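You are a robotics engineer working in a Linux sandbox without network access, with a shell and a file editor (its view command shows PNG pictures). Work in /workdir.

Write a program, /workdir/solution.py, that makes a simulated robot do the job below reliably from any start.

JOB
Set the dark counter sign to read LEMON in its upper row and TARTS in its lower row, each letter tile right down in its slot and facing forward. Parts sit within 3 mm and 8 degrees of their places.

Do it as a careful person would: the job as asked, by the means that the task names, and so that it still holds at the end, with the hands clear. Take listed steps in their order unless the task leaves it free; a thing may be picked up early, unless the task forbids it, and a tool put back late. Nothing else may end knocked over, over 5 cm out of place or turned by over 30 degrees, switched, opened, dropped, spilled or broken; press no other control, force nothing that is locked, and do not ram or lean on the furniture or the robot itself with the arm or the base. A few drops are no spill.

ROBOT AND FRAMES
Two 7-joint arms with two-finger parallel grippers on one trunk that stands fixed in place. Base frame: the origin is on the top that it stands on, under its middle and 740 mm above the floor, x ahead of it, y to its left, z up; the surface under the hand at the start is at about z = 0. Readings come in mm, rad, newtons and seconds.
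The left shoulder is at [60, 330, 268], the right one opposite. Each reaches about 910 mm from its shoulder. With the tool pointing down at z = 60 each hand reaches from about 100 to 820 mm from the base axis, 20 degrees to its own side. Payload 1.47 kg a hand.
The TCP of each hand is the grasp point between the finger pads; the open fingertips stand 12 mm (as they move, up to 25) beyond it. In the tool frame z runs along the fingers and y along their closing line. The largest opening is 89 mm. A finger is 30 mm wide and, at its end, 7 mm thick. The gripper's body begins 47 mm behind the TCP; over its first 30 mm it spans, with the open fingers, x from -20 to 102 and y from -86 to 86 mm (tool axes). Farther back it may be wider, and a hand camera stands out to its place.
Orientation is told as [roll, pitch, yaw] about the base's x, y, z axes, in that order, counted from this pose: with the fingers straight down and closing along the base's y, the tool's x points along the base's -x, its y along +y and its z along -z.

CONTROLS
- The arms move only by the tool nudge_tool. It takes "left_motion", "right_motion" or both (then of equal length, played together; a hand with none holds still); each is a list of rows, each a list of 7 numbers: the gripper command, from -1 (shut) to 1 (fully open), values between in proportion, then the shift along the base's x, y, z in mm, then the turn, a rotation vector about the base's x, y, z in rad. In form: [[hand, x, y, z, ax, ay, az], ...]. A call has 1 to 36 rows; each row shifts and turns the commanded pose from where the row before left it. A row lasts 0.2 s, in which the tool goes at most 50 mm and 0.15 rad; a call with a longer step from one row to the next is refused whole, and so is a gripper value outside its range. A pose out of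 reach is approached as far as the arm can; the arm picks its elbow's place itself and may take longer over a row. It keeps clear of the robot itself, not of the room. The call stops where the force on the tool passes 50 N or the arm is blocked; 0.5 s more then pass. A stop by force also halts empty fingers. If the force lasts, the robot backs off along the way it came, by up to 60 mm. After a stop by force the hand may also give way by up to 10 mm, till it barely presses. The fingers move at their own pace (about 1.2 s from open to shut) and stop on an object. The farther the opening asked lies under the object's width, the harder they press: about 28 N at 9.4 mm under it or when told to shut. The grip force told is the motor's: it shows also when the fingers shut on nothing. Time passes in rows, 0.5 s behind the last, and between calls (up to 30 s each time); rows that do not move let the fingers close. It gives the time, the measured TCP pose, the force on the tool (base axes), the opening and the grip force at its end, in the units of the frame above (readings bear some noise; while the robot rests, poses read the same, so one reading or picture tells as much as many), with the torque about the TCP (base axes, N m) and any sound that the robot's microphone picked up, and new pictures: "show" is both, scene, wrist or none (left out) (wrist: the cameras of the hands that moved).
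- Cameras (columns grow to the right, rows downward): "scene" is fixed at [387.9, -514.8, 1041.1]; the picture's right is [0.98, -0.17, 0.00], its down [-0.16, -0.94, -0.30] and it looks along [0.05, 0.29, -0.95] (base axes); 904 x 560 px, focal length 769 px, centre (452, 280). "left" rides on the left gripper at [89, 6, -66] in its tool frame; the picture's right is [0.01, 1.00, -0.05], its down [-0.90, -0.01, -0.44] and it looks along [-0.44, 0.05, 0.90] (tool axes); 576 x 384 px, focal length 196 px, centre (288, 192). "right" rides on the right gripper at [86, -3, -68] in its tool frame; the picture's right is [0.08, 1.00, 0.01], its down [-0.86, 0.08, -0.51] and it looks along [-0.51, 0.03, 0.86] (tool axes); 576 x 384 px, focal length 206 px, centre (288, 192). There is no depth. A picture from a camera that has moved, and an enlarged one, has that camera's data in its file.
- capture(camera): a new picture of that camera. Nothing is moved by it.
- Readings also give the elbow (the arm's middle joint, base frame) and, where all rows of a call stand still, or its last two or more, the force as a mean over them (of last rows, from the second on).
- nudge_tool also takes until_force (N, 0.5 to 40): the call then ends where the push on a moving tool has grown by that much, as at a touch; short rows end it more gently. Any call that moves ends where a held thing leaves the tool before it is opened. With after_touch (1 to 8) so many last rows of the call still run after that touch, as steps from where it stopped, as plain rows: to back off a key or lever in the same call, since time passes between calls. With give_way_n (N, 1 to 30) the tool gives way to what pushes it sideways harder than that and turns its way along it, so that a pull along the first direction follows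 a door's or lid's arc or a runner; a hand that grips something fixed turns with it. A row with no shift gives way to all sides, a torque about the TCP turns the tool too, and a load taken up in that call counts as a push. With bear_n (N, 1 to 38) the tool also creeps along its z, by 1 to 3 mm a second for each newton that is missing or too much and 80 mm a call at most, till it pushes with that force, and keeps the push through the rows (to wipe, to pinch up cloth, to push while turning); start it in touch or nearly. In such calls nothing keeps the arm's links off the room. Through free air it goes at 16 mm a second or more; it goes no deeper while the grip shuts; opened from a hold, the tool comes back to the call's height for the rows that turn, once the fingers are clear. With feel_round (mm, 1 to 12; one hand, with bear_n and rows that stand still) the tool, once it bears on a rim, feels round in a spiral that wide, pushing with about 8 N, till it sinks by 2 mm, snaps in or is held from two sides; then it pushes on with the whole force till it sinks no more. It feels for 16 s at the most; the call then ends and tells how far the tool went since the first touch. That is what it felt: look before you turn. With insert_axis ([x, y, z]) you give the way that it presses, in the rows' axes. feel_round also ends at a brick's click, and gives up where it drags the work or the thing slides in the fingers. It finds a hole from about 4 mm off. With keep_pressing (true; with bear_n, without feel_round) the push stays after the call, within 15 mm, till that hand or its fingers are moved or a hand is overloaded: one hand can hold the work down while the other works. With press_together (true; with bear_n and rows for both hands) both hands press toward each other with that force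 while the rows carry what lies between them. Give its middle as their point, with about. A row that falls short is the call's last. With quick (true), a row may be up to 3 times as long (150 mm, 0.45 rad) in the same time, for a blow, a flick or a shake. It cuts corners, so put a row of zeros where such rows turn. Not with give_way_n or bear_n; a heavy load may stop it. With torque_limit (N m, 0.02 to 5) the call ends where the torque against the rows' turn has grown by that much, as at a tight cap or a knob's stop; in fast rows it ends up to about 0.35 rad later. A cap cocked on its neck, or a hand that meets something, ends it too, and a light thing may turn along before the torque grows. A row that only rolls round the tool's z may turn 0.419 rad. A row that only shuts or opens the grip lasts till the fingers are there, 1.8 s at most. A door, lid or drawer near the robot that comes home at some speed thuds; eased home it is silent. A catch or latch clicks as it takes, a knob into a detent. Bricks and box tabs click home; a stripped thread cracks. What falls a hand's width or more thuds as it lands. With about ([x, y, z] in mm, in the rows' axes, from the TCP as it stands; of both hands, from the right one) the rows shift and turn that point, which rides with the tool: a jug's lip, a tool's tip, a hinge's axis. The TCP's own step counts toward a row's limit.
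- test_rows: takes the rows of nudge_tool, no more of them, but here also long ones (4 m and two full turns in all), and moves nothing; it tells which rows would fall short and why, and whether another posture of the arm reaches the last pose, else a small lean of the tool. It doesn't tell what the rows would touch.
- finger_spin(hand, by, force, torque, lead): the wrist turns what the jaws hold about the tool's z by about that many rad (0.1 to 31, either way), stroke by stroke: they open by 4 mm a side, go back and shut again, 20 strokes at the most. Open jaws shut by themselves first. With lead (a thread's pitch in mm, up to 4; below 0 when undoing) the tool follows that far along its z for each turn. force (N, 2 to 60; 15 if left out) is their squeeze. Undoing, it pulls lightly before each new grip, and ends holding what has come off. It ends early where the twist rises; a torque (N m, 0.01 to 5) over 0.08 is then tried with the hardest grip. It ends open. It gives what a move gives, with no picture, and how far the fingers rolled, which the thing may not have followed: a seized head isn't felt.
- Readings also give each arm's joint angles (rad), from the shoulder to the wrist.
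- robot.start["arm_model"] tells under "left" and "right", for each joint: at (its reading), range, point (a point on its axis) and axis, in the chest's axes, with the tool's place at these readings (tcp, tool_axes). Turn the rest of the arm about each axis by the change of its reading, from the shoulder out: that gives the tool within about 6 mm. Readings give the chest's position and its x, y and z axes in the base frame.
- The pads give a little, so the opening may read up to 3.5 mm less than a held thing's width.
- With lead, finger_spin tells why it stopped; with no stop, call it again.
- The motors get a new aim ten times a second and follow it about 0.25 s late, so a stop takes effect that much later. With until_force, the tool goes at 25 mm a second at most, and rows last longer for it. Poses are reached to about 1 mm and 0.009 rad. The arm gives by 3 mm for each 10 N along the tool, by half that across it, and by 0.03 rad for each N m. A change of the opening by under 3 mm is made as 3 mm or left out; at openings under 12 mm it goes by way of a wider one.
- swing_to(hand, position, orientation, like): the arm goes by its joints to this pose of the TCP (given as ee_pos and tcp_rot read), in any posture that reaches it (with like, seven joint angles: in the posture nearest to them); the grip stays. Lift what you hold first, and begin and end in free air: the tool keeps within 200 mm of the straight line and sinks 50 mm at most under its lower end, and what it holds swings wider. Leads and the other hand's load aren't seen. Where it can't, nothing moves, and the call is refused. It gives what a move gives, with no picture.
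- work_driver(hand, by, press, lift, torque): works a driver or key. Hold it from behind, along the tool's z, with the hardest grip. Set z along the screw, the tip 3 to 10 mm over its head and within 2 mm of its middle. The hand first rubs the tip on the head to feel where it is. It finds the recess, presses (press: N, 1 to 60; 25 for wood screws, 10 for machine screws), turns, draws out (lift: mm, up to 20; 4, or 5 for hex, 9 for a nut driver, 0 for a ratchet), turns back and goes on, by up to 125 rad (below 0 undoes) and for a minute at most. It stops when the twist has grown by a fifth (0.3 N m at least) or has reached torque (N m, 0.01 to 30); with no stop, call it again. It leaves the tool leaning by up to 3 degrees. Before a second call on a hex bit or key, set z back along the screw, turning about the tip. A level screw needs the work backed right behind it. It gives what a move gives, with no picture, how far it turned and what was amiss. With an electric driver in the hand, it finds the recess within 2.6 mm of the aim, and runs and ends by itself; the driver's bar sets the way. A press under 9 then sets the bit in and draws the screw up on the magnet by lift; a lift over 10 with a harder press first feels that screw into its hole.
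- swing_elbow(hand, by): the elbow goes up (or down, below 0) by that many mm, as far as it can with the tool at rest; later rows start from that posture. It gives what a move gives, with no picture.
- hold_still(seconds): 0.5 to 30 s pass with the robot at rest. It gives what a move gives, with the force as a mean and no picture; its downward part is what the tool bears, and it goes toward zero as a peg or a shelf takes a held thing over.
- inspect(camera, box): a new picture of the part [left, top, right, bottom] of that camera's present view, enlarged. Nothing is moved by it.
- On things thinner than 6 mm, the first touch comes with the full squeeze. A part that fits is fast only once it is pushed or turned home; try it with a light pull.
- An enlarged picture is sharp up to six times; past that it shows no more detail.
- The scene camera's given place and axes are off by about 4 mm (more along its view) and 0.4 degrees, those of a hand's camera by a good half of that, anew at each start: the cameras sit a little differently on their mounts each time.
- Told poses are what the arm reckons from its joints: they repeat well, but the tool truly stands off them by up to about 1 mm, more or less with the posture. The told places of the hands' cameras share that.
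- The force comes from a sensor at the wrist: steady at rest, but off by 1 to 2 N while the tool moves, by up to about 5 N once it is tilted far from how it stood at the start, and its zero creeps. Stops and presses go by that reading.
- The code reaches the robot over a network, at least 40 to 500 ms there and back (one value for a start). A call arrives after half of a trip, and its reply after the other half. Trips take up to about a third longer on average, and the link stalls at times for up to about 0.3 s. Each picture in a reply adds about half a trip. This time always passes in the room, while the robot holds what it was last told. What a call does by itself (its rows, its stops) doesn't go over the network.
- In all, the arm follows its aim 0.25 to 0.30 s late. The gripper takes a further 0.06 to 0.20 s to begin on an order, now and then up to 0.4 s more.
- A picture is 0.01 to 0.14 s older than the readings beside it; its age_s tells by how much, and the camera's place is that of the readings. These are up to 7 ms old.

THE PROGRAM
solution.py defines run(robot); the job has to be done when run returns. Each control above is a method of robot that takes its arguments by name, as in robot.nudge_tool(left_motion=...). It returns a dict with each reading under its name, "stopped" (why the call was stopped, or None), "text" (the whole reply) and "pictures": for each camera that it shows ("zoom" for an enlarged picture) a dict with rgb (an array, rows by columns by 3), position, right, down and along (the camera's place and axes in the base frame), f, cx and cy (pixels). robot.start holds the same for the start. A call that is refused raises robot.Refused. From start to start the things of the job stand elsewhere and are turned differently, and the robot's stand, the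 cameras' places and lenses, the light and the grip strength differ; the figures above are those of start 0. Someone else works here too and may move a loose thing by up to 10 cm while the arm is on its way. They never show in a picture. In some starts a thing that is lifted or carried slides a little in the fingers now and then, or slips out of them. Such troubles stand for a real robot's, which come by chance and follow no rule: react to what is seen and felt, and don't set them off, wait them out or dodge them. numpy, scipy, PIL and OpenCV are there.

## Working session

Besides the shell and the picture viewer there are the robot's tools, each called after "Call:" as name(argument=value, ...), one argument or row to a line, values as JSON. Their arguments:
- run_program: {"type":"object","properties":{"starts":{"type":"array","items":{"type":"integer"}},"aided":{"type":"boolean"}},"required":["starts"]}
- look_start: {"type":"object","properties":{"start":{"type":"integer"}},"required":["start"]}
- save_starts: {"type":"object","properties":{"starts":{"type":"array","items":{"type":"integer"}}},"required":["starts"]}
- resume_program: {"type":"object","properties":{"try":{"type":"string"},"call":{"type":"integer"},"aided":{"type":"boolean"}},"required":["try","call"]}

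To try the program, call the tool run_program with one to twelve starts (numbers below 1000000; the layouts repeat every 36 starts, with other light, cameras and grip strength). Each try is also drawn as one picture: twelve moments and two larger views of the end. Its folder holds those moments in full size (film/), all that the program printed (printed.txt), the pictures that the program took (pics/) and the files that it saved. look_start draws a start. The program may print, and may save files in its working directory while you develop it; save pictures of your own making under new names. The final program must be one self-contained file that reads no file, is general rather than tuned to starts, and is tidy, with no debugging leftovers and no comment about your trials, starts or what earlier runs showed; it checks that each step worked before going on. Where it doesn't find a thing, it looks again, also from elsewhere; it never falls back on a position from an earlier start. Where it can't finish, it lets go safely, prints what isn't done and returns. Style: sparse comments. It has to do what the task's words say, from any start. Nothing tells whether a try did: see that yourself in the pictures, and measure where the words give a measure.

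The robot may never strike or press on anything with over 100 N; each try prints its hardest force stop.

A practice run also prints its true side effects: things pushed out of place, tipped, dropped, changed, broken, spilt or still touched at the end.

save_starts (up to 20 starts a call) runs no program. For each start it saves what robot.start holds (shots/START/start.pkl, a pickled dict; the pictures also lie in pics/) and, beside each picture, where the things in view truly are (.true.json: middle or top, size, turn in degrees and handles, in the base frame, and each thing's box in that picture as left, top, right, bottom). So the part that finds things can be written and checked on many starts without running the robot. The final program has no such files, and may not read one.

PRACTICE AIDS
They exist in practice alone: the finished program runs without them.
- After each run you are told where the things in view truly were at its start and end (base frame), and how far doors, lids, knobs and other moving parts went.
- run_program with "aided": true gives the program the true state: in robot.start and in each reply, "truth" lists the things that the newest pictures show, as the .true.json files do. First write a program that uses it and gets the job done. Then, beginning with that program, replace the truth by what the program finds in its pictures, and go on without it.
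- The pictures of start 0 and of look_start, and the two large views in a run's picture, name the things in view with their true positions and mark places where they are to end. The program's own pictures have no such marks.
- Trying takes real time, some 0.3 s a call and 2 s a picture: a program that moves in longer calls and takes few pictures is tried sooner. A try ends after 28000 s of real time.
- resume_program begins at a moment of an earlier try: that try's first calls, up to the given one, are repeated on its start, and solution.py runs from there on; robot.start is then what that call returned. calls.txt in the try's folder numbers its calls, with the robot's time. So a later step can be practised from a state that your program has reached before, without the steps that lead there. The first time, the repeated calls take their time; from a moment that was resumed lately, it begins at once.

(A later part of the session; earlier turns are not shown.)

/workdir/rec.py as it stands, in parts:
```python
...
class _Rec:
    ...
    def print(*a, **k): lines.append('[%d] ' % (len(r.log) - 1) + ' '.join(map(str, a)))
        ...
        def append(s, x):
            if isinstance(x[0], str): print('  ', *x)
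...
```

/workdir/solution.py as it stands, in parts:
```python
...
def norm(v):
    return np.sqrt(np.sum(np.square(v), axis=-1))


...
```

View /workdir/runs/033_start225/film.png

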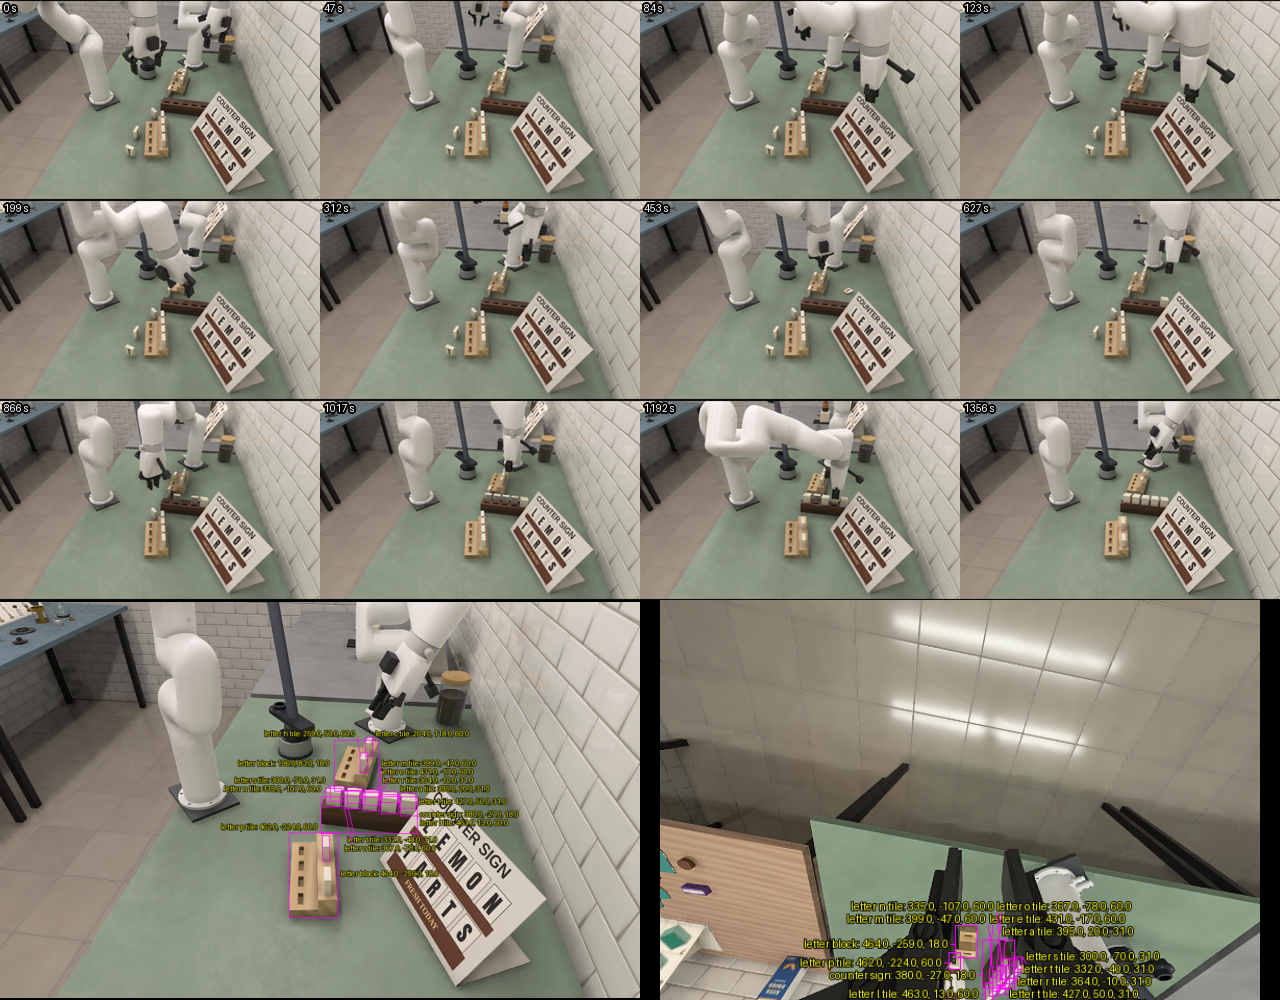

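Call:
run_program(
  starts=[364,377,378,380,384,389],
)

```text
start 364: the program ran to its end; ended at 1106 s after 575 calls; force stops 0; side effects: none; picture: runs/034_start364/film.png
truly, at the start (base frame, mm): counter sign middle [350.0, 83.0, 18.0], turned 172.0 degrees; letter t tile middle [760.0, -89.0, 19.0], turned -138.0 degrees; letter a tile middle [617.0, 69.0, 60.0], turned 10.0 degrees; letter r tile middle [584.0, 11.0, 31.0], turned 11.0 degrees; letter t tile middle [132.0, 160.0, 60.0], turned 13.0 degrees; letter s tile middle [541.0, -120.0, 19.0], turned -178.0 degrees; letter l tile middle [100.0, 101.0, 31.0], turned -168.0 degrees; letter e tile middle [58.0, 92.0, 31.0], turned 12.0 degrees; letter m tile middle [531.0, 53.0, 60.0], turned -170.0 degrees; letter o tile middle [47.0, 142.0, 60.0], turned -167.0 degrees; letter n tile middle [237.0, -79.0, 19.0], turned -146.0 degrees; sign card middle [446.0, 260.0, 79.0], turned 18.0 degrees; letter p tile middle [574.0, 61.0, 60.0], turned 11.0 degrees; letter h tile middle [175.0, 170.0, 60.0], turned 12.0 degrees; letter u tile middle [660.0, 78.0, 60.0], turned 11.0 degrees; letter block middle [601.0, 38.0, 18.0], turned 11.0 degrees
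truly, at the end (base frame, mm): counter sign middle [345.0, 83.0, 18.0], turned 172.0 degrees; letter t tile middle [435.0, 95.0, 31.0], turned 173.0 degrees; letter a tile middle [392.0, 101.0, 31.0], turned 172.0 degrees; letter r tile middle [349.0, 107.0, 31.0], turned 172.0 degrees; letter t tile middle [306.0, 113.0, 31.0], turned 173.0 degrees; letter s tile middle [262.0, 119.0, 31.0], turned 172.0 degrees; letter l tile middle [429.0, 44.0, 60.0], turned 172.0 degrees; letter e tile middle [385.0, 50.0, 60.0], turned 172.0 degrees; letter m tile middle [342.0, 56.0, 60.0], turned 172.0 degrees; letter o tile middle [299.0, 62.0, 60.0], turned 173.0 degrees; letter n tile middle [255.0, 68.0, 60.0], turned 172.0 degrees; letter p tile middle [574.0, 61.0, 60.0], turned 11.0 degrees; letter u tile middle [660.0, 78.0, 60.0], turned 11.0 degrees; sign card middle [446.0, 260.0, 79.0], turned 18.0 degrees; letter block middle [601.0, 38.0, 18.0], turned 11.0 degrees; letter h tile middle [175.0, 170.0, 60.0], turned 12.0 degrees
The left hand cannot look round: no free way for the arm
The sign reads LEMON TARTS.

start 377: the program ran to its end; ended at 1283 s after 583 calls; force stops 0; side effects: none; picture: runs/034_start377/film.png
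truly, at the start (base frame, mm): counter sign middle [248.0, -327.0, 20.0], turned -33.0 degrees; letter t tile middle [67.0, -672.0, 21.0], turned -57.0 degrees; letter a tile middle [223.0, -42.0, 62.0], turned 80.0 degrees; letter r tile middle [253.0, -493.0, 62.0], turned -110.0 degrees; letter t tile middle [76.0, -534.0, 21.0], turned 98.0 degrees; letter s tile middle [55.0, -434.0, 21.0], turned -114.0 degrees; letter l tile middle [184.0, 150.0, 1.0], turned 16.0 degrees; letter e tile middle [179.0, 10.0, 33.0], turned 80.0 degrees; letter m tile middle [238.0, 45.0, 62.0], turned 80.0 degrees; letter o tile middle [223.0, -575.0, 62.0], turned -110.0 degrees; letter n tile middle [203.0, -187.0, 21.0], turned 122.0 degrees; letter u tile middle [208.0, -617.0, 62.0], turned -110.0 degrees; letter c tile middle [230.0, 1.0, 62.0], turned -100.0 degrees; lid middle [609.0, 93.0, 156.0], turned -49.0 degrees; letter h tile middle [215.0, -85.0, 62.0], turned -100.0 degrees; letter p tile middle [238.0, -534.0, 62.0], turned -110.0 degrees
truly, at the end (base frame, mm): counter sign middle [243.0, -324.0, 20.0], turned -32.0 degrees; letter t tile middle [156.0, -298.0, 34.0], turned -30.0 degrees; letter a tile middle [193.0, -321.0, 33.0], turned -32.0 degrees; letter r tile middle [231.0, -344.0, 33.0], turned -31.0 degrees; letter t tile middle [268.0, -367.0, 33.0], turned -32.0 degrees; letter s tile middle [306.0, -390.0, 33.0], turned -32.0 degrees; letter l tile middle [183.0, -253.0, 62.0], turned -30.0 degrees; letter e tile middle [220.0, -277.0, 62.0], turned -32.0 degrees; letter m tile middle [258.0, -300.0, 62.0], turned -33.0 degrees; letter o tile middle [295.0, -323.0, 62.0], turned -32.0 degrees; letter n tile middle [333.0, -346.0,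 62.0], turned -32.0 degrees; letter p tile middle [238.0, -534.0, 62.0], turned -110.0 degrees; letter u tile middle [208.0, -617.0, 62.0], turned -110.0 degrees; letter block middle [204.0, -545.0, 20.0], turned -110.0 degrees; lid middle [609.0, 93.0, 156.0], turned -49.0 degrees; letter c tile middle [231.0, 2.0, 62.0], turned -100.0 degrees
The sign reads LEMON TARTS.

start 378: the program ran to its end; ended at 1192 s after 653 calls; force stops 0; side effects: none; picture: runs/034_start378/film.png
truly, at the start (base frame, mm): counter sign middle [320.0, -136.0, 17.0], turned -157.0 degrees; letter t tile middle [303.0, -557.0, 18.0], turned 12.0 degrees; letter a tile middle [169.0, 61.0, 58.0], turned -115.0 degrees; letter r tile middle [490.0, -311.0, 58.0], turned -102.0 degrees; letter t tile middle [431.0, -343.0, 30.0], turned 78.0 degrees; letter s tile middle [279.0, -318.0, 18.0], turned 102.0 degrees; letter l tile middle [195.0, 240.0, -2.0], turned -25.0 degrees; letter e tile middle [206.0, 140.0, 58.0], turned -115.0 degrees; letter m tile middle [141.0, 122.0, 30.0], turned 65.0 degrees; letter o tile middle [472.0, -396.0, 58.0], turned -102.0 degrees; letter n tile middle [81.0, -18.0, -2.0], turned 121.0 degrees; letter p tile middle [481.0, -354.0, 58.0], turned -102.0 degrees; letter block middle [449.0, -369.0, 17.0], turned -102.0 degrees; letter u tile middle [462.0, -439.0, 58.0], turned -102.0 degrees; letter c tile middle [188.0, 100.0, 58.0], turned -115.0 degrees; sign card middle [687.0, -261.0, 84.0], turned -82.0 degrees
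truly, at the end (base frame, mm): counter sign middle [318.0, -134.0, 17.0], turned -157.0 degrees; letter t tile middle [390.0, -78.0, 30.0], turned -157.0 degrees; letter a tile middle [350.0, -95.0, 30.0], turned -158.0 degrees; letter r tile middle [310.0, -112.0, 30.0], turned -158.0 degrees; letter t tile middle [269.0, -128.0, 30.0], turned -158.0 degrees; letter s tile middle [228.0, -145.0, 30.0], turned -157.0 degrees; letter l tile middle [410.0, -126.0, 58.0], turned -157.0 degrees; letter e tile middle [370.0, -142.0, 58.0], turned -157.0 degrees; letter m tile middle [329.0, -159.0, 58.0], turned -157.0 degrees; letter o tile middle [289.0, -176.0, 58.0], turned -157.0 degrees; letter n tile middle [248.0, -193.0, 59.0], turned -158.0 degrees; letter h tile middle [150.0, 21.0, 58.0], turned -115.0 degrees; letter c tile middle [187.0, 100.0, 58.0], turned -115.0 degrees; letter block middle [153.0, 92.0, 17.0], turned -115.0 degrees
Trying again: the way up was interrupted
Trying again: the tile has left the fingers
The sign reads LEMON TARTS.

start 380: the program ran to its end; ended at 989 s after 547 calls; force stops 0; side effects: none; picture: runs/034_start380/film.png
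truly, at the start (base frame, mm): counter sign middle [259.0, -187.0, 24.0], turned -42.0 degrees; letter t tile middle [121.0, -545.0, 25.0], turned 58.0 degrees; letter a tile middle [169.0, 55.0, 36.0], turned -85.0 degrees; letter r tile middle [216.0, 102.0, 64.0], turned -85.0 degrees; letter t tile middle [154.0, -474.0, 25.0], turned 134.0 degrees; letter s tile middle [89.0, -412.0, 25.0], turned -26.0 degrees; letter l tile middle [111.0, 186.0, 25.0], turned -172.0 degrees; letter e tile middle [257.0, -410.0, 64.0], turned 103.0 degrees; letter m tile middle [276.0, -494.0, 64.0], turned 103.0 degrees; letter o tile middle [222.0, 16.0, 64.0], turned 95.0 degrees; letter n tile middle [176.0, -31.0, 36.0], turned 95.0 degrees; letter h tile middle [226.0, -27.0, 64.0], turned -85.0 degrees; letter c tile middle [219.0, 59.0, 64.0], turned -85.0 degrees; lid middle [408.0, 301.0, 157.0], turned -130.0 degrees; letter u tile middle [285.0, -536.0, 64.0], turned -77.0 degrees; letter block middle [194.0, 36.0, 24.0], turned -85.0 degrees
truly, at the end (base frame, mm): counter sign middle [258.0, -184.0, 24.0], turned -43.0 degrees; letter t tile middle [273.0, -230.0, 36.0], turned -43.0 degrees; letter a tile middle [210.0, -171.0, 36.0], turned -44.0 degrees; letter r tile middle [242.0, -201.0, 36.0], turned -43.0 degrees; letter t tile middle [179.0, -142.0, 36.0], turned -44.0 degrees; letter s tile middle [304.0, -260.0, 36.0], turned -43.0 degrees; letter l tile middle [214.0, -105.0, 64.0], turned -44.0 degrees; letter e tile middle [246.0, -134.0, 64.0], turned -44.0 degrees; letter m tile middle [277.0, -164.0, 64.0], turned -43.0 degrees; letter o tile middle [308.0, -194.0, 64.0], turned -43.0 degrees; letter n tile middle [339.0, -223.0, 64.0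], turned -43.0 degrees; letter p tile middle [266.0, -452.0, 64.0], turned -77.0 degrees; letter u tile middle [285.0, -535.0, 64.0], turned -77.0 degrees; letter block middle [244.0, -478.0, 24.0], turned -77.0 degrees; sign card middle [507.0, -459.0, 97.0], turned -76.0 degrees; letter h tile middle [226.0, -26.0, 64.0], turned -85.0 degrees
The sign reads LEMON TARTS.

start 384: the program ran to its end; ended at 1055 s after 521 calls; force stops 0; side effects: none; picture: runs/034_start384/film.png
truly, at the start (base frame, mm): counter sign middle [350.0, -149.0, 17.0], turned 75.0 degrees; letter t tile middle [624.0, -446.0, 18.0], turned 3.0 degrees; letter a tile middle [153.0, 45.0, 30.0], turned -13.0 degrees; letter r tile middle [206.0, 84.0, 57.0], turned 168.0 degrees; letter t tile middle [479.0, -358.0, 18.0], turned 35.0 degrees; letter s tile middle [428.0, -324.0, 18.0], turned 113.0 degrees; letter l tile middle [8.0, 114.0, 18.0], turned 18.0 degrees; letter e tile middle [123.0, 103.0, 57.0], turned -13.0 degrees; letter m tile middle [652.0, -213.0, 57.0], turned 127.0 degrees; letter o tile middle [599.0, -146.0, 57.0], turned 128.0 degrees; letter n tile middle [243.0, -25.0, 18.0], turned 124.0 degrees; letter h tile middle [247.0, 74.0, 57.0], turned -13.0 degrees; letter c tile middle [164.0, 94.0, 57.0], turned -13.0 degrees; letter block middle [179.0, 63.0, 17.0], turned -13.0 degrees; letter p tile middle [625.0, -180.0, 57.0], turned -52.0 degrees; sign card middle [728.0, -14.0, 83.0], turned -49.0 degrees
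truly, at the end (base frame, mm): counter sign middle [349.0, -152.0, 17.0], turned 75.0 degrees; letter t tile middle [383.0, -117.0, 30.0], turned 75.0 degrees; letter a tile middle [361.0, -199.0, 30.0], turned 75.0 degrees; letter r tile middle [372.0, -159.0, 30.0], turned 75.0 degrees; letter t tile middle [349.0, -241.0, 30.0], turned 75.0 degrees; letter s tile middle [394.0, -76.0, 30.0], turned 75.0 degrees; letter l tile middle [301.0, -228.0, 58.0], turned 75.0 degrees; letter e tile middle [312.0, -186.0, 57.0], turned 75.0 degrees; letter m tile middle [324.0, -145.0, 58.0], turned 75.0 degrees; letter o tile middle [334.0, -104.0, 57.0], turned 75.0 degrees; letter n tile middle [346.0, -62.0, 57.0], turned 75.0 degrees; letter p tile middle [625.0, -180.0, 57.0], turned -52.0 degrees; letter u tile middle [678.0, -247.0, 57.0], turned -52.0 degrees; letter block middle [617.0, -213.0, 17.0], turned -52.0 degrees; sign card middle [728.0, -14.0, 83.0], turned -49.0 degrees
The sign reads LEMON TARTS.

start 389: the program ran to its end; ended at 1128 s after 494 calls; force stops 0; side effects: none; picture: runs/034_start389/film.png
truly, at the start (base frame, mm): counter sign middle [423.0, 110.0, 18.0], turned -31.0 degrees; letter t tile middle [53.0, 74.0, 19.0], turned -47.0 degrees; letter a tile middle [785.0, 180.0, 59.0], turned -15.0 degrees; letter r tile middle [268.0, -74.0, 59.0], turned 3.0 degrees; letter t tile middle [195.0, 135.0, 19.0], turned -131.0 degrees; letter s tile middle [279.0, 164.0, 19.0], turned -36.0 degrees; letter l tile middle [757.0, 240.0, 30.0], turned -15.0 degrees; letter e tile middle [798.0, 229.0, 30.0], turned 165.0 degrees; letter m tile middle [702.0, 202.0, 59.0], turned 165.0 degrees; letter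 o tile middle [181.0, -78.0, 59.0], turned 3.0 degrees; letter n tile middle [591.0, 166.0, 19.0], turned 161.0 degrees; sign card middle [413.0, -246.0, 81.0], turned -161.0 degrees; letter p tile middle [225.0, -76.0, 59.0], turned -177.0 degrees; letter h tile middle [660.0, 213.0, 59.0], turned 165.0 degrees; letter block middle [202.0, -50.0, 18.0], turned -177.0 degrees; letter c tile middle [743.0, 191.0, 59.0], turned 165.0 degrees
truly, at the end (base frame, mm): counter sign middle [423.0, 110.0, 18.0], turned -33.0 degrees; letter t tile middle [337.0, 137.0, 30.0], turned -32.0 degrees; letter a tile middle [374.0, 114.0, 30.0], turned -32.0 degrees; letter r tile middle [410.0, 90.0, 31.0], turned -33.0 degrees; letter t tile middle [447.0, 67.0, 30.0], turned -33.0 degrees; letter s tile middle [483.0, 44.0, 31.0], turned -32.0 degrees; letter l tile middle [365.0, 180.0, 59.0], turned -33.0 degrees; letter e tile middle [401.0, 156.0, 59.0], turned -32.0 degrees; letter m tile middle [438.0, 133.0, 59.0], turned -33.0 degrees; letter o tile middle [474.0, 110.0, 59.0], turned -32.0 degrees; letter n tile middle [511.0, 86.0, 59.0], turned -33.0 degrees; letter p tile middle [225.0, -76.0, 59.0], turned -177.0 degrees; letter block middle [202.0, -50.0, 18.0], turned -177.0 degrees; letter u tile middle [138.0, -80.0, 59.0], turned -177.0 degrees; sign card middle [413.0, -246.0, 81.0], turned -161.0 degrees
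The right hand cannot look round: no free way for the arm
The sign reads LEMON TARTS.
```

```bash
cd /workdir && cat > t_end.py <<'E'
import numpy as np
# sign, then t a r t s l e m o n : x y z yaw, as reported
D={
251:"342 -190 17 135;328 -143 29 135;389 -204 29 134;358 -173 30 135;419 -235 29 135;298 -113 29 135;383 -270 57 135;353 -239 57 135;323 -209 57 135;293 -179 57 135;262 -148 57 135",
250:"323 -279 18 94;354 -366 31 94;350 -322 31 94;347 -277 31 94;344 -233 31 94;340 -188 31 95;302 -370 60 94;298 -326 60 94;295 -281 60 94;291 -237 60 94;288 -192 60 95",
225:"380 -27 18 -136;427 50 31 -137;395 20 31 -137;364 -10 31 -136;332 -40 31 -138;300 -70 31 -137;463 13 60 -136;431 -17 60 -136;399 -47 60 -136;367 -78 60 -136;335 -107 60 -136",
231:"512 26 17 -83;477 112 30 -83;483 68 30 -84;488 23 30 -83;493 -20 30 -83;499 -64 30 -83;529 118 59 -83;534 74 59 -83;540 30 60 -83;545 -14 59 -83;550 -58 59 -83",
237:"387 113 21 25;316 54 34 25;356 73 34 25;397 92 34 25;437 110 34 25;477 129 34 25;294 103 63 26;335 120 63 25;375 139 63 25;415 158 63 25;455 176 63 25",
218:"290 -147 21 -55;221 -89 34 -56;246 -125 34 -55;271 -161 34 -55;296 -197 34 -55;321 -233 34 -55;263 -59 63 -55;288 -95 63 -55;313 -131 63 -55;338 -167 63 -55;363 -204 63 -56",
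364:"345 83 18 172;435 95 31 173;392 101 31 172;349 107 31 172;306 113 31 173;262 119 31 172;429 44 60 172;385 50 60 172;342 56 60 172;299 62 60 173;255 68 60 172",
377:"243 -324 20 -32;156 -298 34 -30;193 -321 33 -32;231 -344 33 -31;268 -367 33 -32;306 -390 33 -32;183 -253 62 -30;220 -277 62 -32;258 -300 62 -33;295 -323 62 -32;333 -346 62 -32",
378:"318 -134 17 -157;390 -78 30 -157;350 -95 30 -158;310 -112 30 -158;269 -128 30 -158;228 -145 30 -157;410 -126 58 -157;370 -142 58 -157;329 -159 58 -157;289 -176 58 -157;248 -193 59 -158",
380:"258 -184 24 -43;273 -230 36 -43;210 -171 36 -44;242 -201 36 -43;179 -142 36 -44;304 -260 36 -43;214 -105 64 -44;246 -134 64 -44;277 -164 64 -43;308 -194 64 -43;339 -223 64 -43",
384:"349 -152 17 75;383 -117 30 75;361 -199 30 75;372 -159 30 75;349 -241 30 75;394 -76 30 75;301 -228 58 75;312 -186 57 75;324 -145 58 75;334 -104 57 75;346 -62 57 75",
389:"423 110 18 -33;337 137 30 -32;374 114 30 -32;410 90 31 -33;447 67 30 -33;483 44 31 -32;365 180 59 -33;401 156 59 -32;438 133 59 -33;474 110 59 -32;511 86 59 -33"}
for k,s in D.items():
    A=np.array([r.split() for r in s.split(';')],float); S,T=A[0],A[1:]; a=np.radians(S[3])
    P=(T[:,:3]-S[:3])@np.array([[np.cos(a),-np.sin(a),0],[np.sin(a),np.cos(a),0],[0,0,1]])
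    if P[0,0]>P[3,0]: P[[0,3]]=P[[3,0]]
    W=np.array([((c-2)*46,y,z) for y,z in ((-25,13),(29,43)) for c in range(5)],float); sc=(P*W).sum()/(W*W).sum()
    print(k,'scale %.3f'%sc,'worst mm %.1f'%np.linalg.norm(P-sc*W,axis=1).max(),'worst deg',abs((T[:,3]-S[3]+180)%360-180).max())
E
python3 t_end.py; head -5 runs/034_start378/calls.txt | cut -c1-250; for d in runs/033_start* runs/034_start*; do echo "$d: $(grep -ciE 'thud|left the|leaves|slip' $d/calls.txt)"; done; cmp solution.py runs/034_start378/solution.py && echo same; grep -nE "open\(|pickle|truth|import " solution.py
```

```text
251 scale 0.932 worst mm 1.1 worst deg 1.0
250 scale 0.972 worst mm 1.1 worst deg 1.0
225 scale 0.956 worst mm 1.7 worst deg 2.0
231 scale 0.967 worst mm 1.6 worst deg 1.0
237 scale 0.967 worst mm 2.3 worst deg 1.0
218 scale 0.959 worst mm 1.4 worst deg 1.0
364 scale 0.955 worst mm 1.7 worst deg 1.0
377 scale 0.962 worst mm 1.8 worst deg 2.0
378 scale 0.954 worst mm 1.5 worst deg 1.0
380 scale 0.935 worst mm 1.3 worst deg 1.0
384 scale 0.932 worst mm 1.4 worst deg 0.0
389 scale 0.944 worst mm 1.3 worst deg 1.0
1 2.6 s nudge_tool
2 5.1 s swing_to
3 5.2 s capture
4 7.9 s swing_to
5 8.0 s capture
runs/033_start218: 0
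runs/033_start225: 0
runs/033_start231: 0
runs/033_start237: 0
runs/033_start250: 0
runs/033_start251: 0
runs/034_start364: 0
runs/034_start377: 0
runs/034_start378: 0
runs/034_start380: 0
runs/034_start384: 0
runs/034_start389: 0
same
2:import itertools
3:from collections import namedtuple
4:from functools import cached_property
6:import cv2
7:import numpy as np
8:from scipy import ndimage
9:from scipy.spatial.transform import Rotation
```

View /workdir/runs/034_start378/film.png

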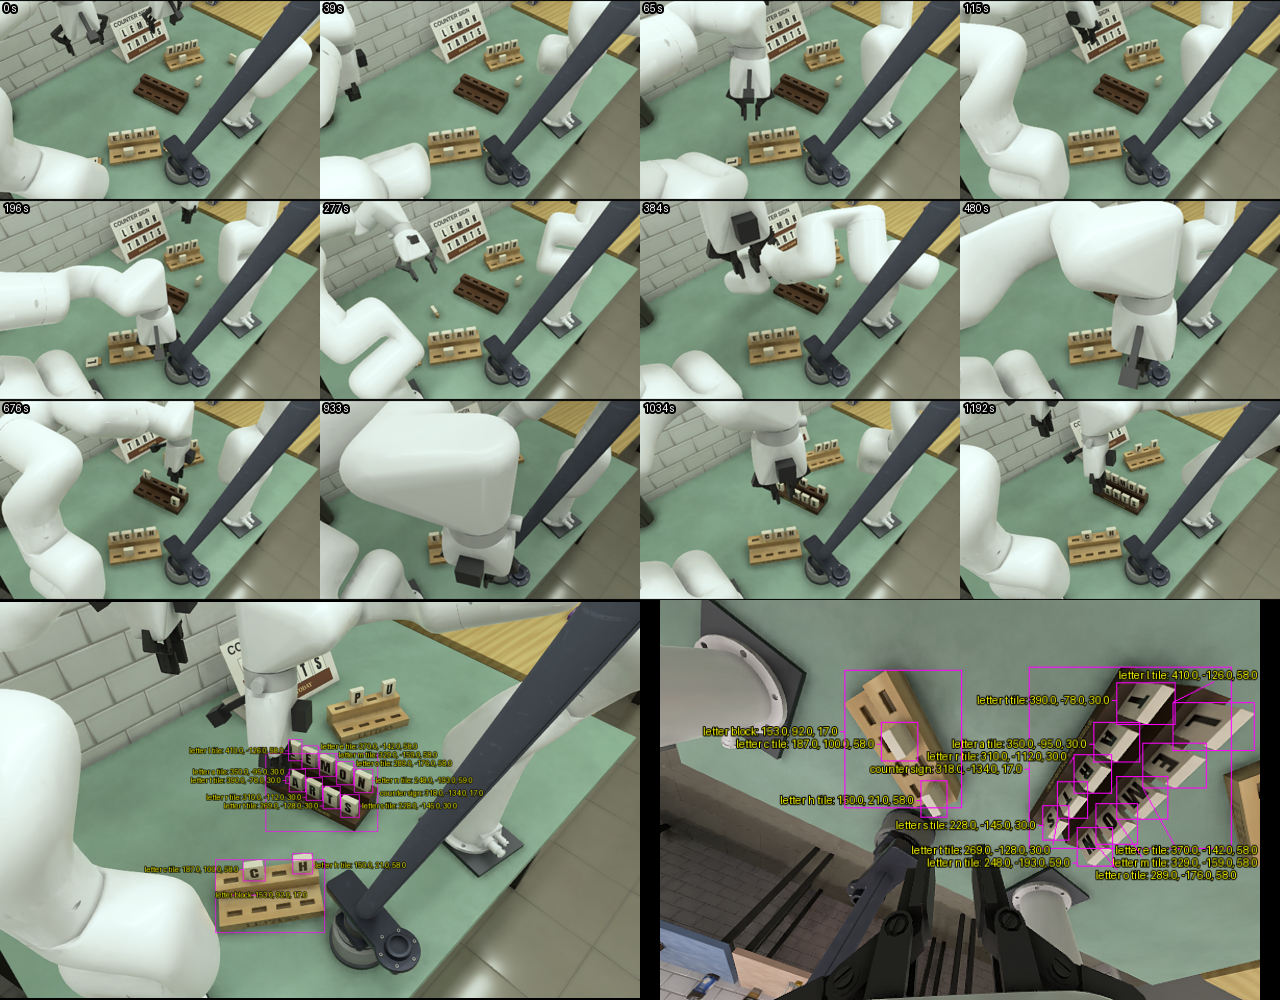

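Call:
run_program(
  starts=[36005,72014,180025,360026,540011,720031],
)

```text
start 36005: the program ran to its end; ended at 1021 s after 509 calls; force stops 0; side effects: none; picture: runs/035_start36005/film.png
truly, at the start (base frame, mm): counter sign middle [213.0, -234.0, 20.0], turned -108.0 degrees; letter t tile middle [413.0, -570.0, 21.0], turned -34.0 degrees; letter a tile middle [104.0, 144.0, 62.0], turned 133.0 degrees; letter r tile middle [496.0, -432.0, 62.0], turned 106.0 degrees; letter t tile middle [472.0, -347.0, 62.0], turned -74.0 degrees; letter s tile middle [267.0, -390.0, 21.0], turned 53.0 degrees; letter l tile middle [9.0, 87.0, 21.0], turned 107.0 degrees; letter e tile middle [433.0, -404.0, 33.0], turned 105.0 degrees; letter m tile middle [164.0, 79.0, 62.0], turned 133.0 degrees; letter o tile middle [96.0, 76.0, 33.0], turned -47.0 degrees; letter n tile middle [114.0, -90.0, 21.0], turned 35.0 degrees; letter u tile middle [507.0, -475.0, 62.0], turned -74.0 degrees; letter p tile middle [484.0, -390.0, 62.0], turned -74.0 degrees; letter block middle [463.0, -418.0, 20.0], turned -74.0 degrees; letter h tile middle [194.0, 46.0, 62.0], turned -47.0 degrees; sign card middle [620.0, -255.0, 86.0], turned -78.0 degrees
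truly, at the end (base frame, mm): counter sign middle [210.0, -239.0, 20.0], turned -107.0 degrees; letter t tile middle [214.0, -147.0, 33.0], turned -107.0 degrees; letter a tile middle [200.0, -189.0, 33.0], turned -107.0 degrees; letter r tile middle [187.0, -232.0, 34.0], turned -108.0 degrees; letter t tile middle [174.0, -274.0, 33.0], turned -107.0 degrees; letter s tile middle [161.0, -315.0, 34.0], turned -109.0 degrees; letter l tile middle [263.0, -162.0, 62.0], turned -107.0 degrees; letter e tile middle [250.0, -204.0, 62.0], turned -107.0 degrees; letter m tile middle [237.0, -247.0, 62.0], turned -108.0 degrees; letter o tile middle [224.0, -289.0, 62.0], turned -107.0 degrees; letter n tile middle [210.0, -332.0, 62.0], turned -108.0 degrees; letter h tile middle [194.0, 47.0, 62.0], turned -47.0 degrees; letter c tile middle [134.0, 112.0, 62.0], turned -47.0 degrees; letter block middle [128.0, 76.0, 20.0], turned -47.0 degrees; letter p tile middle [484.0, -390.0, 62.0], turned -74.0 degrees; letter u tile middle [507.0, -475.0, 62.0], turned -74.0 degrees
Trying again: the tile seems to have slid in the fingers
The sign reads LEMON TARTS.

start 72014: the program ran to its end; ended at 995 s after 509 calls; force stops 0; side effects: none; picture: runs/035_start72014/film.png
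truly, at the start (base frame, mm): counter sign middle [451.0, 42.0, 23.0], turned -62.0 degrees; letter t tile middle [182.0, -231.0, 2.0], turned 34.0 degrees; letter a tile middle [318.0, -291.0, 67.0], turned -136.0 degrees; letter r tile middle [415.0, 368.0, 37.0], turned 80.0 degrees; letter t tile middle [197.0, -152.0, 24.0], turned 135.0 degrees; letter s tile middle [258.0, -31.0, 24.0], turned -120.0 degrees; letter l tile middle [385.0, -225.0, 67.0], turned 44.0 degrees; letter e tile middle [406.0, 322.0, 37.0], turned -101.0 degrees; letter m tile middle [469.0, 358.0, 67.0], turned 79.0 degrees; letter o tile middle [452.0, 265.0, 67.0], turned 80.0 degrees; letter n tile middle [272.0, 175.0, 24.0], turned -78.0 degrees; letter p tile middle [351.0, -258.0, 67.0], turned -136.0 degrees; letter u tile middle [284.0, -323.0, 67.0], turned -136.0 degrees; letter h tile middle [443.0, 219.0, 67.0], turned -101.0 degrees; letter block middle [314.0, -253.0, 23.0], turned -136.0 degrees; sign card middle [612.0, -220.0, 95.0], turned -111.0 degrees
truly, at the end (base frame, mm): counter sign middle [453.0, 47.0, 23.0], turned -62.0 degrees; letter t tile middle [386.0, 118.0, 37.0], turned -62.0 degrees; letter a tile middle [408.0, 77.0, 37.0], turned -62.0 degrees; letter t tile middle [452.0, -6.0, 37.0], turned -62.0 degrees; letter s tile middle [474.0, -48.0, 37.0], turned -62.0 degrees; letter o tile middle [501.0, 20.0, 67.0], turned -62.0 degrees; letter n tile middle [523.0, -22.0, 67.0], turned -62.0 degrees; letter p tile middle [351.0, -257.0, 67.0], turned -136.0 degrees; letter block middle [314.0, -253.0, 23.0], turned -136.0 degrees; letter u tile middle [284.0, -323.0, 67.0], turned -136.0 degrees; letter h tile middle [443.0, 219.0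, 67.0], turned -101.0 degrees; coffee tin middle [-80.0, -964.0, 5.0], turned -98.0 degrees; letter block middle [427.0, 294.0, 23.0], turned -101.0 degrees; letter c tile middle [460.0, 311.0, 67.0], turned -101.0 degrees
The sign reads LEMON TARTS.

start 180025: the program ran to its end; ended at 1115 s after 569 calls; force stops 0; side effects: none; picture: runs/035_start180025/film.png
truly, at the start (base frame, mm): counter sign middle [357.0, 15.0, 24.0], turned 103.0 degrees; letter t tile middle [751.0, -92.0, 25.0], turned -89.0 degrees; letter a tile middle [559.0, 101.0, 65.0], turned 153.0 degrees; letter r tile middle [114.0, 167.0, 65.0], turned 159.0 degrees; letter t tile middle [544.0, -44.0, 6.0], turned 169.0 degrees; letter s tile middle [543.0, -116.0, 25.0], turned -65.0 degrees; letter l tile middle [53.0, 129.0, 25.0], turned 38.0 degrees; letter e tile middle [136.0, 105.0, 37.0], turned 158.0 degrees; letter m tile middle [194.0, 136.0, 65.0], turned 158.0 degrees; letter o tile middle [635.0, 63.0, 65.0], turned 153.0 degrees; letter n tile middle [212.0, 1.0, 25.0], turned -117.0 degrees; letter h tile middle [234.0, 120.0, 65.0], turned -22.0 degrees; sign card middle [570.0, 305.0, 94.0], turned -3.0 degrees; letter p tile middle [597.0, 82.0, 65.0], turned -27.0 degrees; letter c tile middle [154.0, 152.0, 65.0], turned -22.0 degrees; letter u tile middle [674.0, 43.0, 65.0], turned -27.0 degrees
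truly, at the end (base frame, mm): counter sign middle [357.0, 13.0, 24.0], turned 104.0 degrees; letter t tile middle [370.0, 60.0, 37.0], turned 104.0 degrees; letter a tile middle [390.0, -23.0, 37.0], turned 104.0 degrees; letter r tile middle [380.0, 19.0, 37.0], turned 104.0 degrees; letter t tile middle [400.0, -65.0, 37.0], turned 104.0 degrees; letter s tile middle [360.0, 102.0, 37.0], turned 103.0 degrees; letter l tile middle [351.0, -77.0, 65.0], turned 104.0 degrees; letter e tile middle [341.0, -35.0, 65.0], turned 103.0 degrees; letter m tile middle [331.0, 6.0, 65.0], turned 104.0 degrees; letter o tile middle [321.0, 48.0, 65.0], turned 104.0 degrees; letter n tile middle [311.0, 90.0, 65.0], turned 104.0 degrees; letter p tile middle [597.0, 82.0, 65.0], turned -26.0 degrees; sign card middle [570.0, 305.0, 94.0], turned -3.0 degrees; letter block middle [604.0, 48.0, 24.0], turned -26.0 degrees; letter u tile middle [673.0, 44.0, 65.0], turned -26.0 degrees; letter h tile middle [234.0, 120.0, 65.0], turned -22.0 degrees
Trying again: the tile seems to have slid in the fingers
The sign reads LEMON TARTS.

start 360026: the program ran to its end; ended at 846 s after 468 calls; force stops 0; side effects: none; picture: runs/035_start360026/film.png
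truly, at the start (base frame, mm): counter sign middle [305.0, 153.0, 25.0], turned -99.0 degrees; letter t tile middle [66.0, -205.0, 26.0], turned -37.0 degrees; letter a tile middle [406.0, 401.0, 67.0], turned 76.0 degrees; letter r tile middle [209.0, -127.0, 67.0], turned 90.0 degrees; letter t tile middle [77.0, -55.0, 26.0], turned 2.0 degrees; letter s tile middle [96.0, 36.0, 26.0], turned -161.0 degrees; letter l tile middle [377.0, 499.0, 38.0], turned 76.0 degrees; letter e tile middle [208.0, -39.0, 67.0], turned -90.0 degrees; letter m tile middle [367.0, 456.0, 38.0], turned 76.0 degrees; letter o tile middle [427.0, 487.0, 67.0], turned -103.0 degrees; letter c tile middle [417.0, 444.0, 67.0], turned -104.0 degrees; letter h tile middle [396.0, 359.0, 67.0], turned -104.0 degrees; letter block middle [385.0, 429.0, 25.0], turned -104.0 degrees; lid middle [629.0, 599.0, 165.0], turned -107.0 degrees; sign card middle [540.0, 5.0, 89.0], turned -103.0 degrees; glass storage jar middle [629.0, 599.0, 81.0], turned -107.0 degrees
truly, at the end (base frame, mm): counter sign middle [305.0, 153.0, 25.0], turned -99.0 degrees; letter t tile middle [275.0, 113.0, 38.0], turned -99.0 degrees; letter a tile middle [288.0, 200.0, 38.0], turned -99.0 degrees; letter r tile middle [281.0, 156.0, 38.0], turned -99.0 degrees; letter t tile middle [294.0, 243.0, 38.0], turned -99.0 degrees; letter s tile middle [268.0, 69.0, 38.0], turned -98.0 degrees; letter l tile middle [346.0, 236.0, 67.0], turned -99.0 degrees; letter e tile middle [339.0, 192.0, 67.0], turned -99.0 degrees; letter m tile middle [333.0, 148.0, 67.0], turned -99.0 degrees; letter o tile middle [326.0, 105.0, 67.0], turned -99.0 degrees; letter n tile middle [319.0, 62.0, 67.0], turned -98.0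 degrees; letter p tile middle [208.0, -83.0, 67.0], turned -90.0 degrees; letter h tile middle [396.0, 359.0, 67.0], turned -104.0 degrees; letter u tile middle [209.0, -170.0, 67.0], turned -90.0 degrees; letter block middle [181.0, -105.0, 25.0], turned -90.0 degrees; letter c tile middle [417.0, 444.0, 67.0], turned -104.0 degrees
The sign reads LEMON TARTS.

start 540011: the program ran to its end; ended at 941 s after 531 calls; force stops 0; side effects: none; picture: runs/035_start540011/film.png
truly, at the start (base frame, mm): counter sign middle [361.0, -19.0, 18.0], turned 157.0 degrees; letter t tile middle [525.0, -393.0, 19.0], turned 134.0 degrees; letter a tile middle [63.0, 177.0, 59.0], turned 156.0 degrees; letter r tile middle [571.0, -222.0, 59.0], turned 131.0 degrees; letter t tile middle [515.0, -155.0, 59.0], turned 130.0 degrees; letter s tile middle [416.0, -282.0, 19.0], turned 102.0 degrees; letter l tile middle [42.0, 131.0, 31.0], turned 156.0 degrees; letter e tile middle [143.0, 142.0, 59.0], turned 156.0 degrees; letter m tile middle [82.0, 113.0, 31.0], turned -23.0 degrees; letter o tile middle [504.0, -222.0, 31.0], turned -49.0 degrees; letter n tile middle [174.0, -53.0, 19.0], turned 145.0 degrees; letter p tile middle [543.0, -188.0, 59.0], turned -49.0 degrees; letter u tile middle [600.0, -255.0, 59.0], turned -49.0 degrees; letter block middle [536.0, -223.0, 18.0], turned -49.0 degrees; sign card middle [675.0, -80.0, 84.0], turned -41.0 degrees; letter h tile middle [183.0, 124.0, 59.0], turned -24.0 degrees
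truly, at the end (base frame, mm): counter sign middle [363.0, -16.0, 18.0], turned 158.0 degrees; letter t tile middle [454.0, -27.0, 31.0], turned 157.0 degrees; letter a tile middle [413.0, -10.0, 31.0], turned 158.0 degrees; letter r tile middle [372.0, 6.0, 31.0], turned 158.0 degrees; letter t tile middle [332.0, 23.0, 31.0], turned 158.0 degrees; letter s tile middle [292.0, 40.0, 31.0], turned 158.0 degrees; letter l tile middle [434.0, -74.0, 59.0], turned 157.0 degrees; letter e tile middle [394.0, -57.0, 59.0], turned 158.0 degrees; letter m tile middle [353.0, -41.0, 59.0], turned 158.0 degrees; letter o tile middle [312.0, -24.0, 59.0], turned 157.0 degrees; letter n tile middle [272.0, -8.0, 59.0], turned 158.0 degrees; letter h tile middle [183.0, 124.0, 59.0], turned -24.0 degrees; letter c tile middle [103.0, 159.0, 59.0], turned -24.0 degrees; letter block middle [112.0, 125.0, 18.0], turned -24.0 degrees
The sign reads LEMON TARTS.

start 720031: the program ran to its end; ended at 969 s after 542 calls; force stops 0; side effects: none; picture: runs/035_start720031/film.png
truly, at the start (base frame, mm): counter sign middle [285.0, -186.0, 25.0], turned -160.0 degrees; letter t tile middle [471.0, -477.0, 26.0], turned 165.0 degrees; letter a tile middle [202.0, 110.0, 66.0], turned 123.0 degrees; letter r tile middle [370.0, -357.0, 38.0], turned -51.0 degrees; letter t tile middle [182.0, 46.0, 38.0], turned 121.0 degrees; letter s tile middle [303.0, -395.0, 26.0], turned -74.0 degrees; letter l tile middle [20.0, 140.0, 26.0], turned -34.0 degrees; letter e tile middle [438.0, -359.0, 66.0], turned 130.0 degrees; letter m tile middle [249.0, 37.0, 66.0], turned 123.0 degrees; letter o tile middle [383.0, -290.0, 66.0], turned 129.0 degrees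; letter n tile middle [87.0, -89.0, 26.0], turned -68.0 degrees; letter p tile middle [410.0, -325.0, 66.0], turned -51.0 degrees; letter u tile middle [465.0, -393.0, 66.0], turned -51.0 degrees; letter block middle [402.0, -359.0, 25.0], turned -51.0 degrees; sign card middle [570.0, -76.0, 90.0], turned -71.0 degrees; letter c tile middle [226.0, 74.0, 66.0], turned -57.0 degrees
truly, at the end (base frame, mm): counter sign middle [285.0, -183.0, 25.0], turned -159.0 degrees; letter t tile middle [359.0, -129.0, 38.0], turned -159.0 degrees; letter a tile middle [318.0, -145.0, 38.0], turned -160.0 degrees; letter r tile middle [277.0, -160.0, 38.0], turned -159.0 degrees; letter t tile middle [236.0, -176.0, 38.0], turned -159.0 degrees; letter s tile middle [195.0, -192.0, 38.0], turned -159.0 degrees; letter l tile middle [378.0, -177.0, 66.0], turned -158.0 degrees; letter e tile middle [336.0, -193.0, 66.0], turned -159.0 degrees; letter m tile middle [295.0, -209.0, 66.0], turned -159.0 degrees; letter o tile middle [254.0, -224.0, 66.0], turned -159.0 degrees; letter n tile middle [213.0, -241.0, 66.0], turned -159.0 degrees; letter h tile middle [273.0, 0.0, 66.0], turned -57.0 degrees; letter c tile middle [226.0, 74.0, 66.0], turned -57.0 degrees; letter block middle [214.0, 40.0, 25.0], turned -57.0 degrees; letter u tile middle [465.0, -393.0, 66.0], turned -51.0 degrees; letter p tile middle [410.0, -324.0, 66.0], turned -51.0 degrees
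The sign reads LEMON TARTS.
```

```bash
cd /workdir && export OMP_NUM_THREADS=1 OPENBLAS_NUM_THREADS=1 && python3 - <<'E'
s=open('t_end.py').read()
exec('import numpy as np\nD='+repr({
36005:"210 -239 20 -107;214 -147 33 -107;200 -189 33 -107;187 -232 34 -108;174 -274 33 -107;161 -315 34 -109;263 -162 62 -107;250 -204 62 -107;237 -247 62 -108;224 -289 62 -107;210 -332 62 -108",
180025:"357 13 24 104;370 60 37 104;390 -23 37 104;380 19 37 104;400 -65 37 104;360 102 37 103;351 -77 65 104;341 -35 65 103;331 6 65 104;321 48 65 104;311 90 65 104",
360026:"305 153 25 -99;275 113 38 -99;288 200 38 -99;281 156 38 -99;294 243 38 -99;268 69 38 -98;346 236 67 -99;339 192 67 -99;333 148 67 -99;326 105 67 -99;319 62 67 -98",
540011:"363 -16 18 158;454 -27 31 157;413 -10 31 158;372 6 31 158;332 23 31 158;292 40 31 158;434 -74 59 157;394 -57 59 158;353 -41 59 158;312 -24 59 157;272 -8 59 158",
720031:"285 -183 25 -159;359 -129 38 -159;318 -145 38 -160;277 -160 38 -159;236 -176 38 -159;195 -192 38 -159;378 -177 66 -158;336 -193 66 -159;295 -209 66 -159;254 -224 66 -159;213 -241 66 -159"})+'\n'+s[s.index('for k,s in'):])
import glob,cv2
fs=sorted(glob.glob('runs/035_start72014/pics/*.png'))[-10:]; print(fs)
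ims=[cv2.resize(cv2.imread(f),(256,171)) for f in fs]
while len(ims)<10: ims.append(0*ims[0])
film=cv2.imread('runs/035_start72014/film.png')[600:]
cv2.imwrite('view/end72014.png',np.vstack([film,np.hstack(ims[:5]),np.hstack(ims[5:])]))
E
cmp solution.py runs/035_start72014/solution.py && echo same
```

```text
36005 scale 0.966 worst mm 2.4 worst deg 2.0
180025 scale 0.937 worst mm 1.4 worst deg 1.0
360026 scale 0.961 worst mm 1.6 worst deg 1.0
540011 scale 0.952 worst mm 1.8 worst deg 1.0
720031 scale 0.957 worst mm 1.0 worst deg 1.0
['runs/035_start72014/pics/550_zoom.png', 'runs/035_start72014/pics/551_zoom.png', 'runs/035_start72014/pics/552_zoom.png', 'runs/035_start72014/pics/553_zoom.png', 'runs/035_start72014/pics/554_zoom.png', 'runs/035_start72014/pics/555_zoom.png', 'runs/035_start72014/pics/556_zoom.png', 'runs/035_start72014/pics/557_zoom.png', 'runs/035_start72014/pics/558_zoom.png', 'runs/035_start72014/pics/559_zoom.png']
same
```

View /workdir/view/end72014.png

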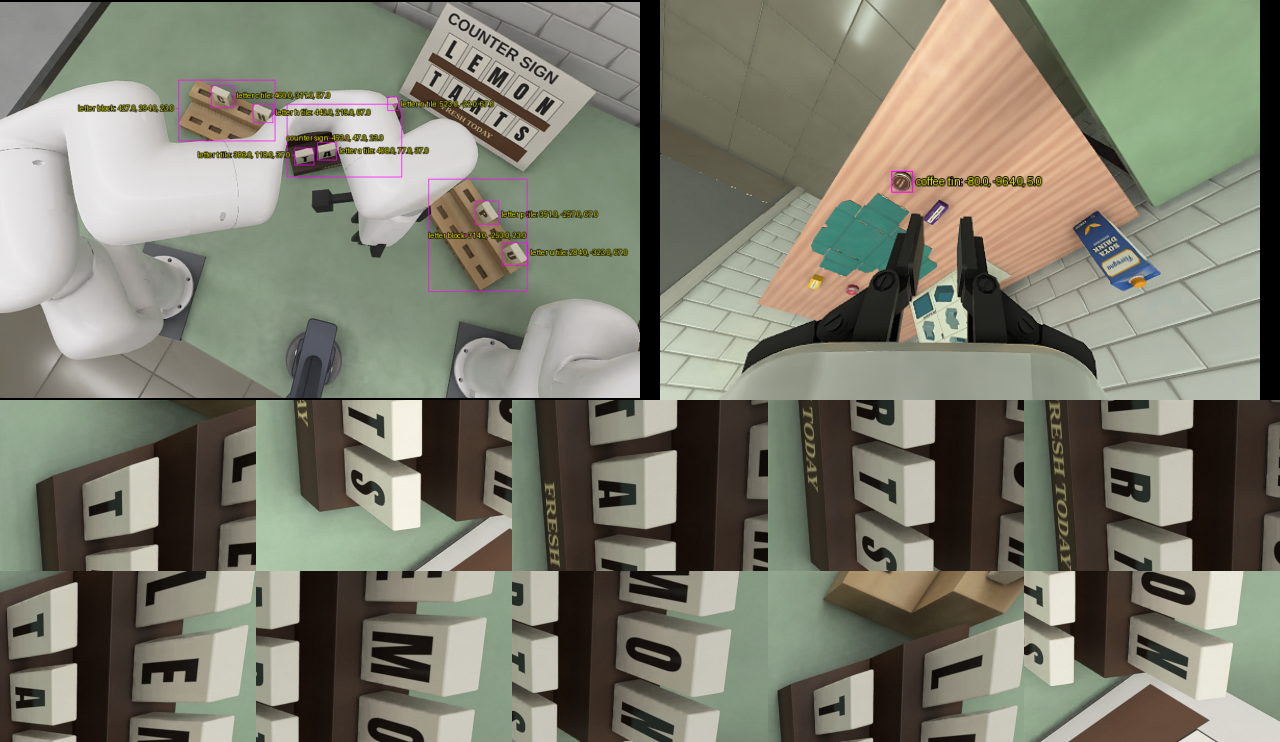

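```bash
cd /workdir && for d in runs/033_start251 runs/034_start389 runs/035_start720031; do cmp solution.py $d/solution.py && echo same; done; grep -cE "DEBUG|pickle|truth|open\(" solution.py; tail -9 solution.py
```

```text
same
same
same
0


def run(robot):
    setter = Setter(robot)
    setter.work()
    setter.withdraw()
    left = [f"{letter} (letter {column + 1} of {word})" for row, word in enumerate(WORDS)
            for column, letter in enumerate(word) if (row, column) not in setter.finished]
    print(f"Not set: {', '.join(left)}." if left else f"The sign reads {' '.join(WORDS)}.")
```

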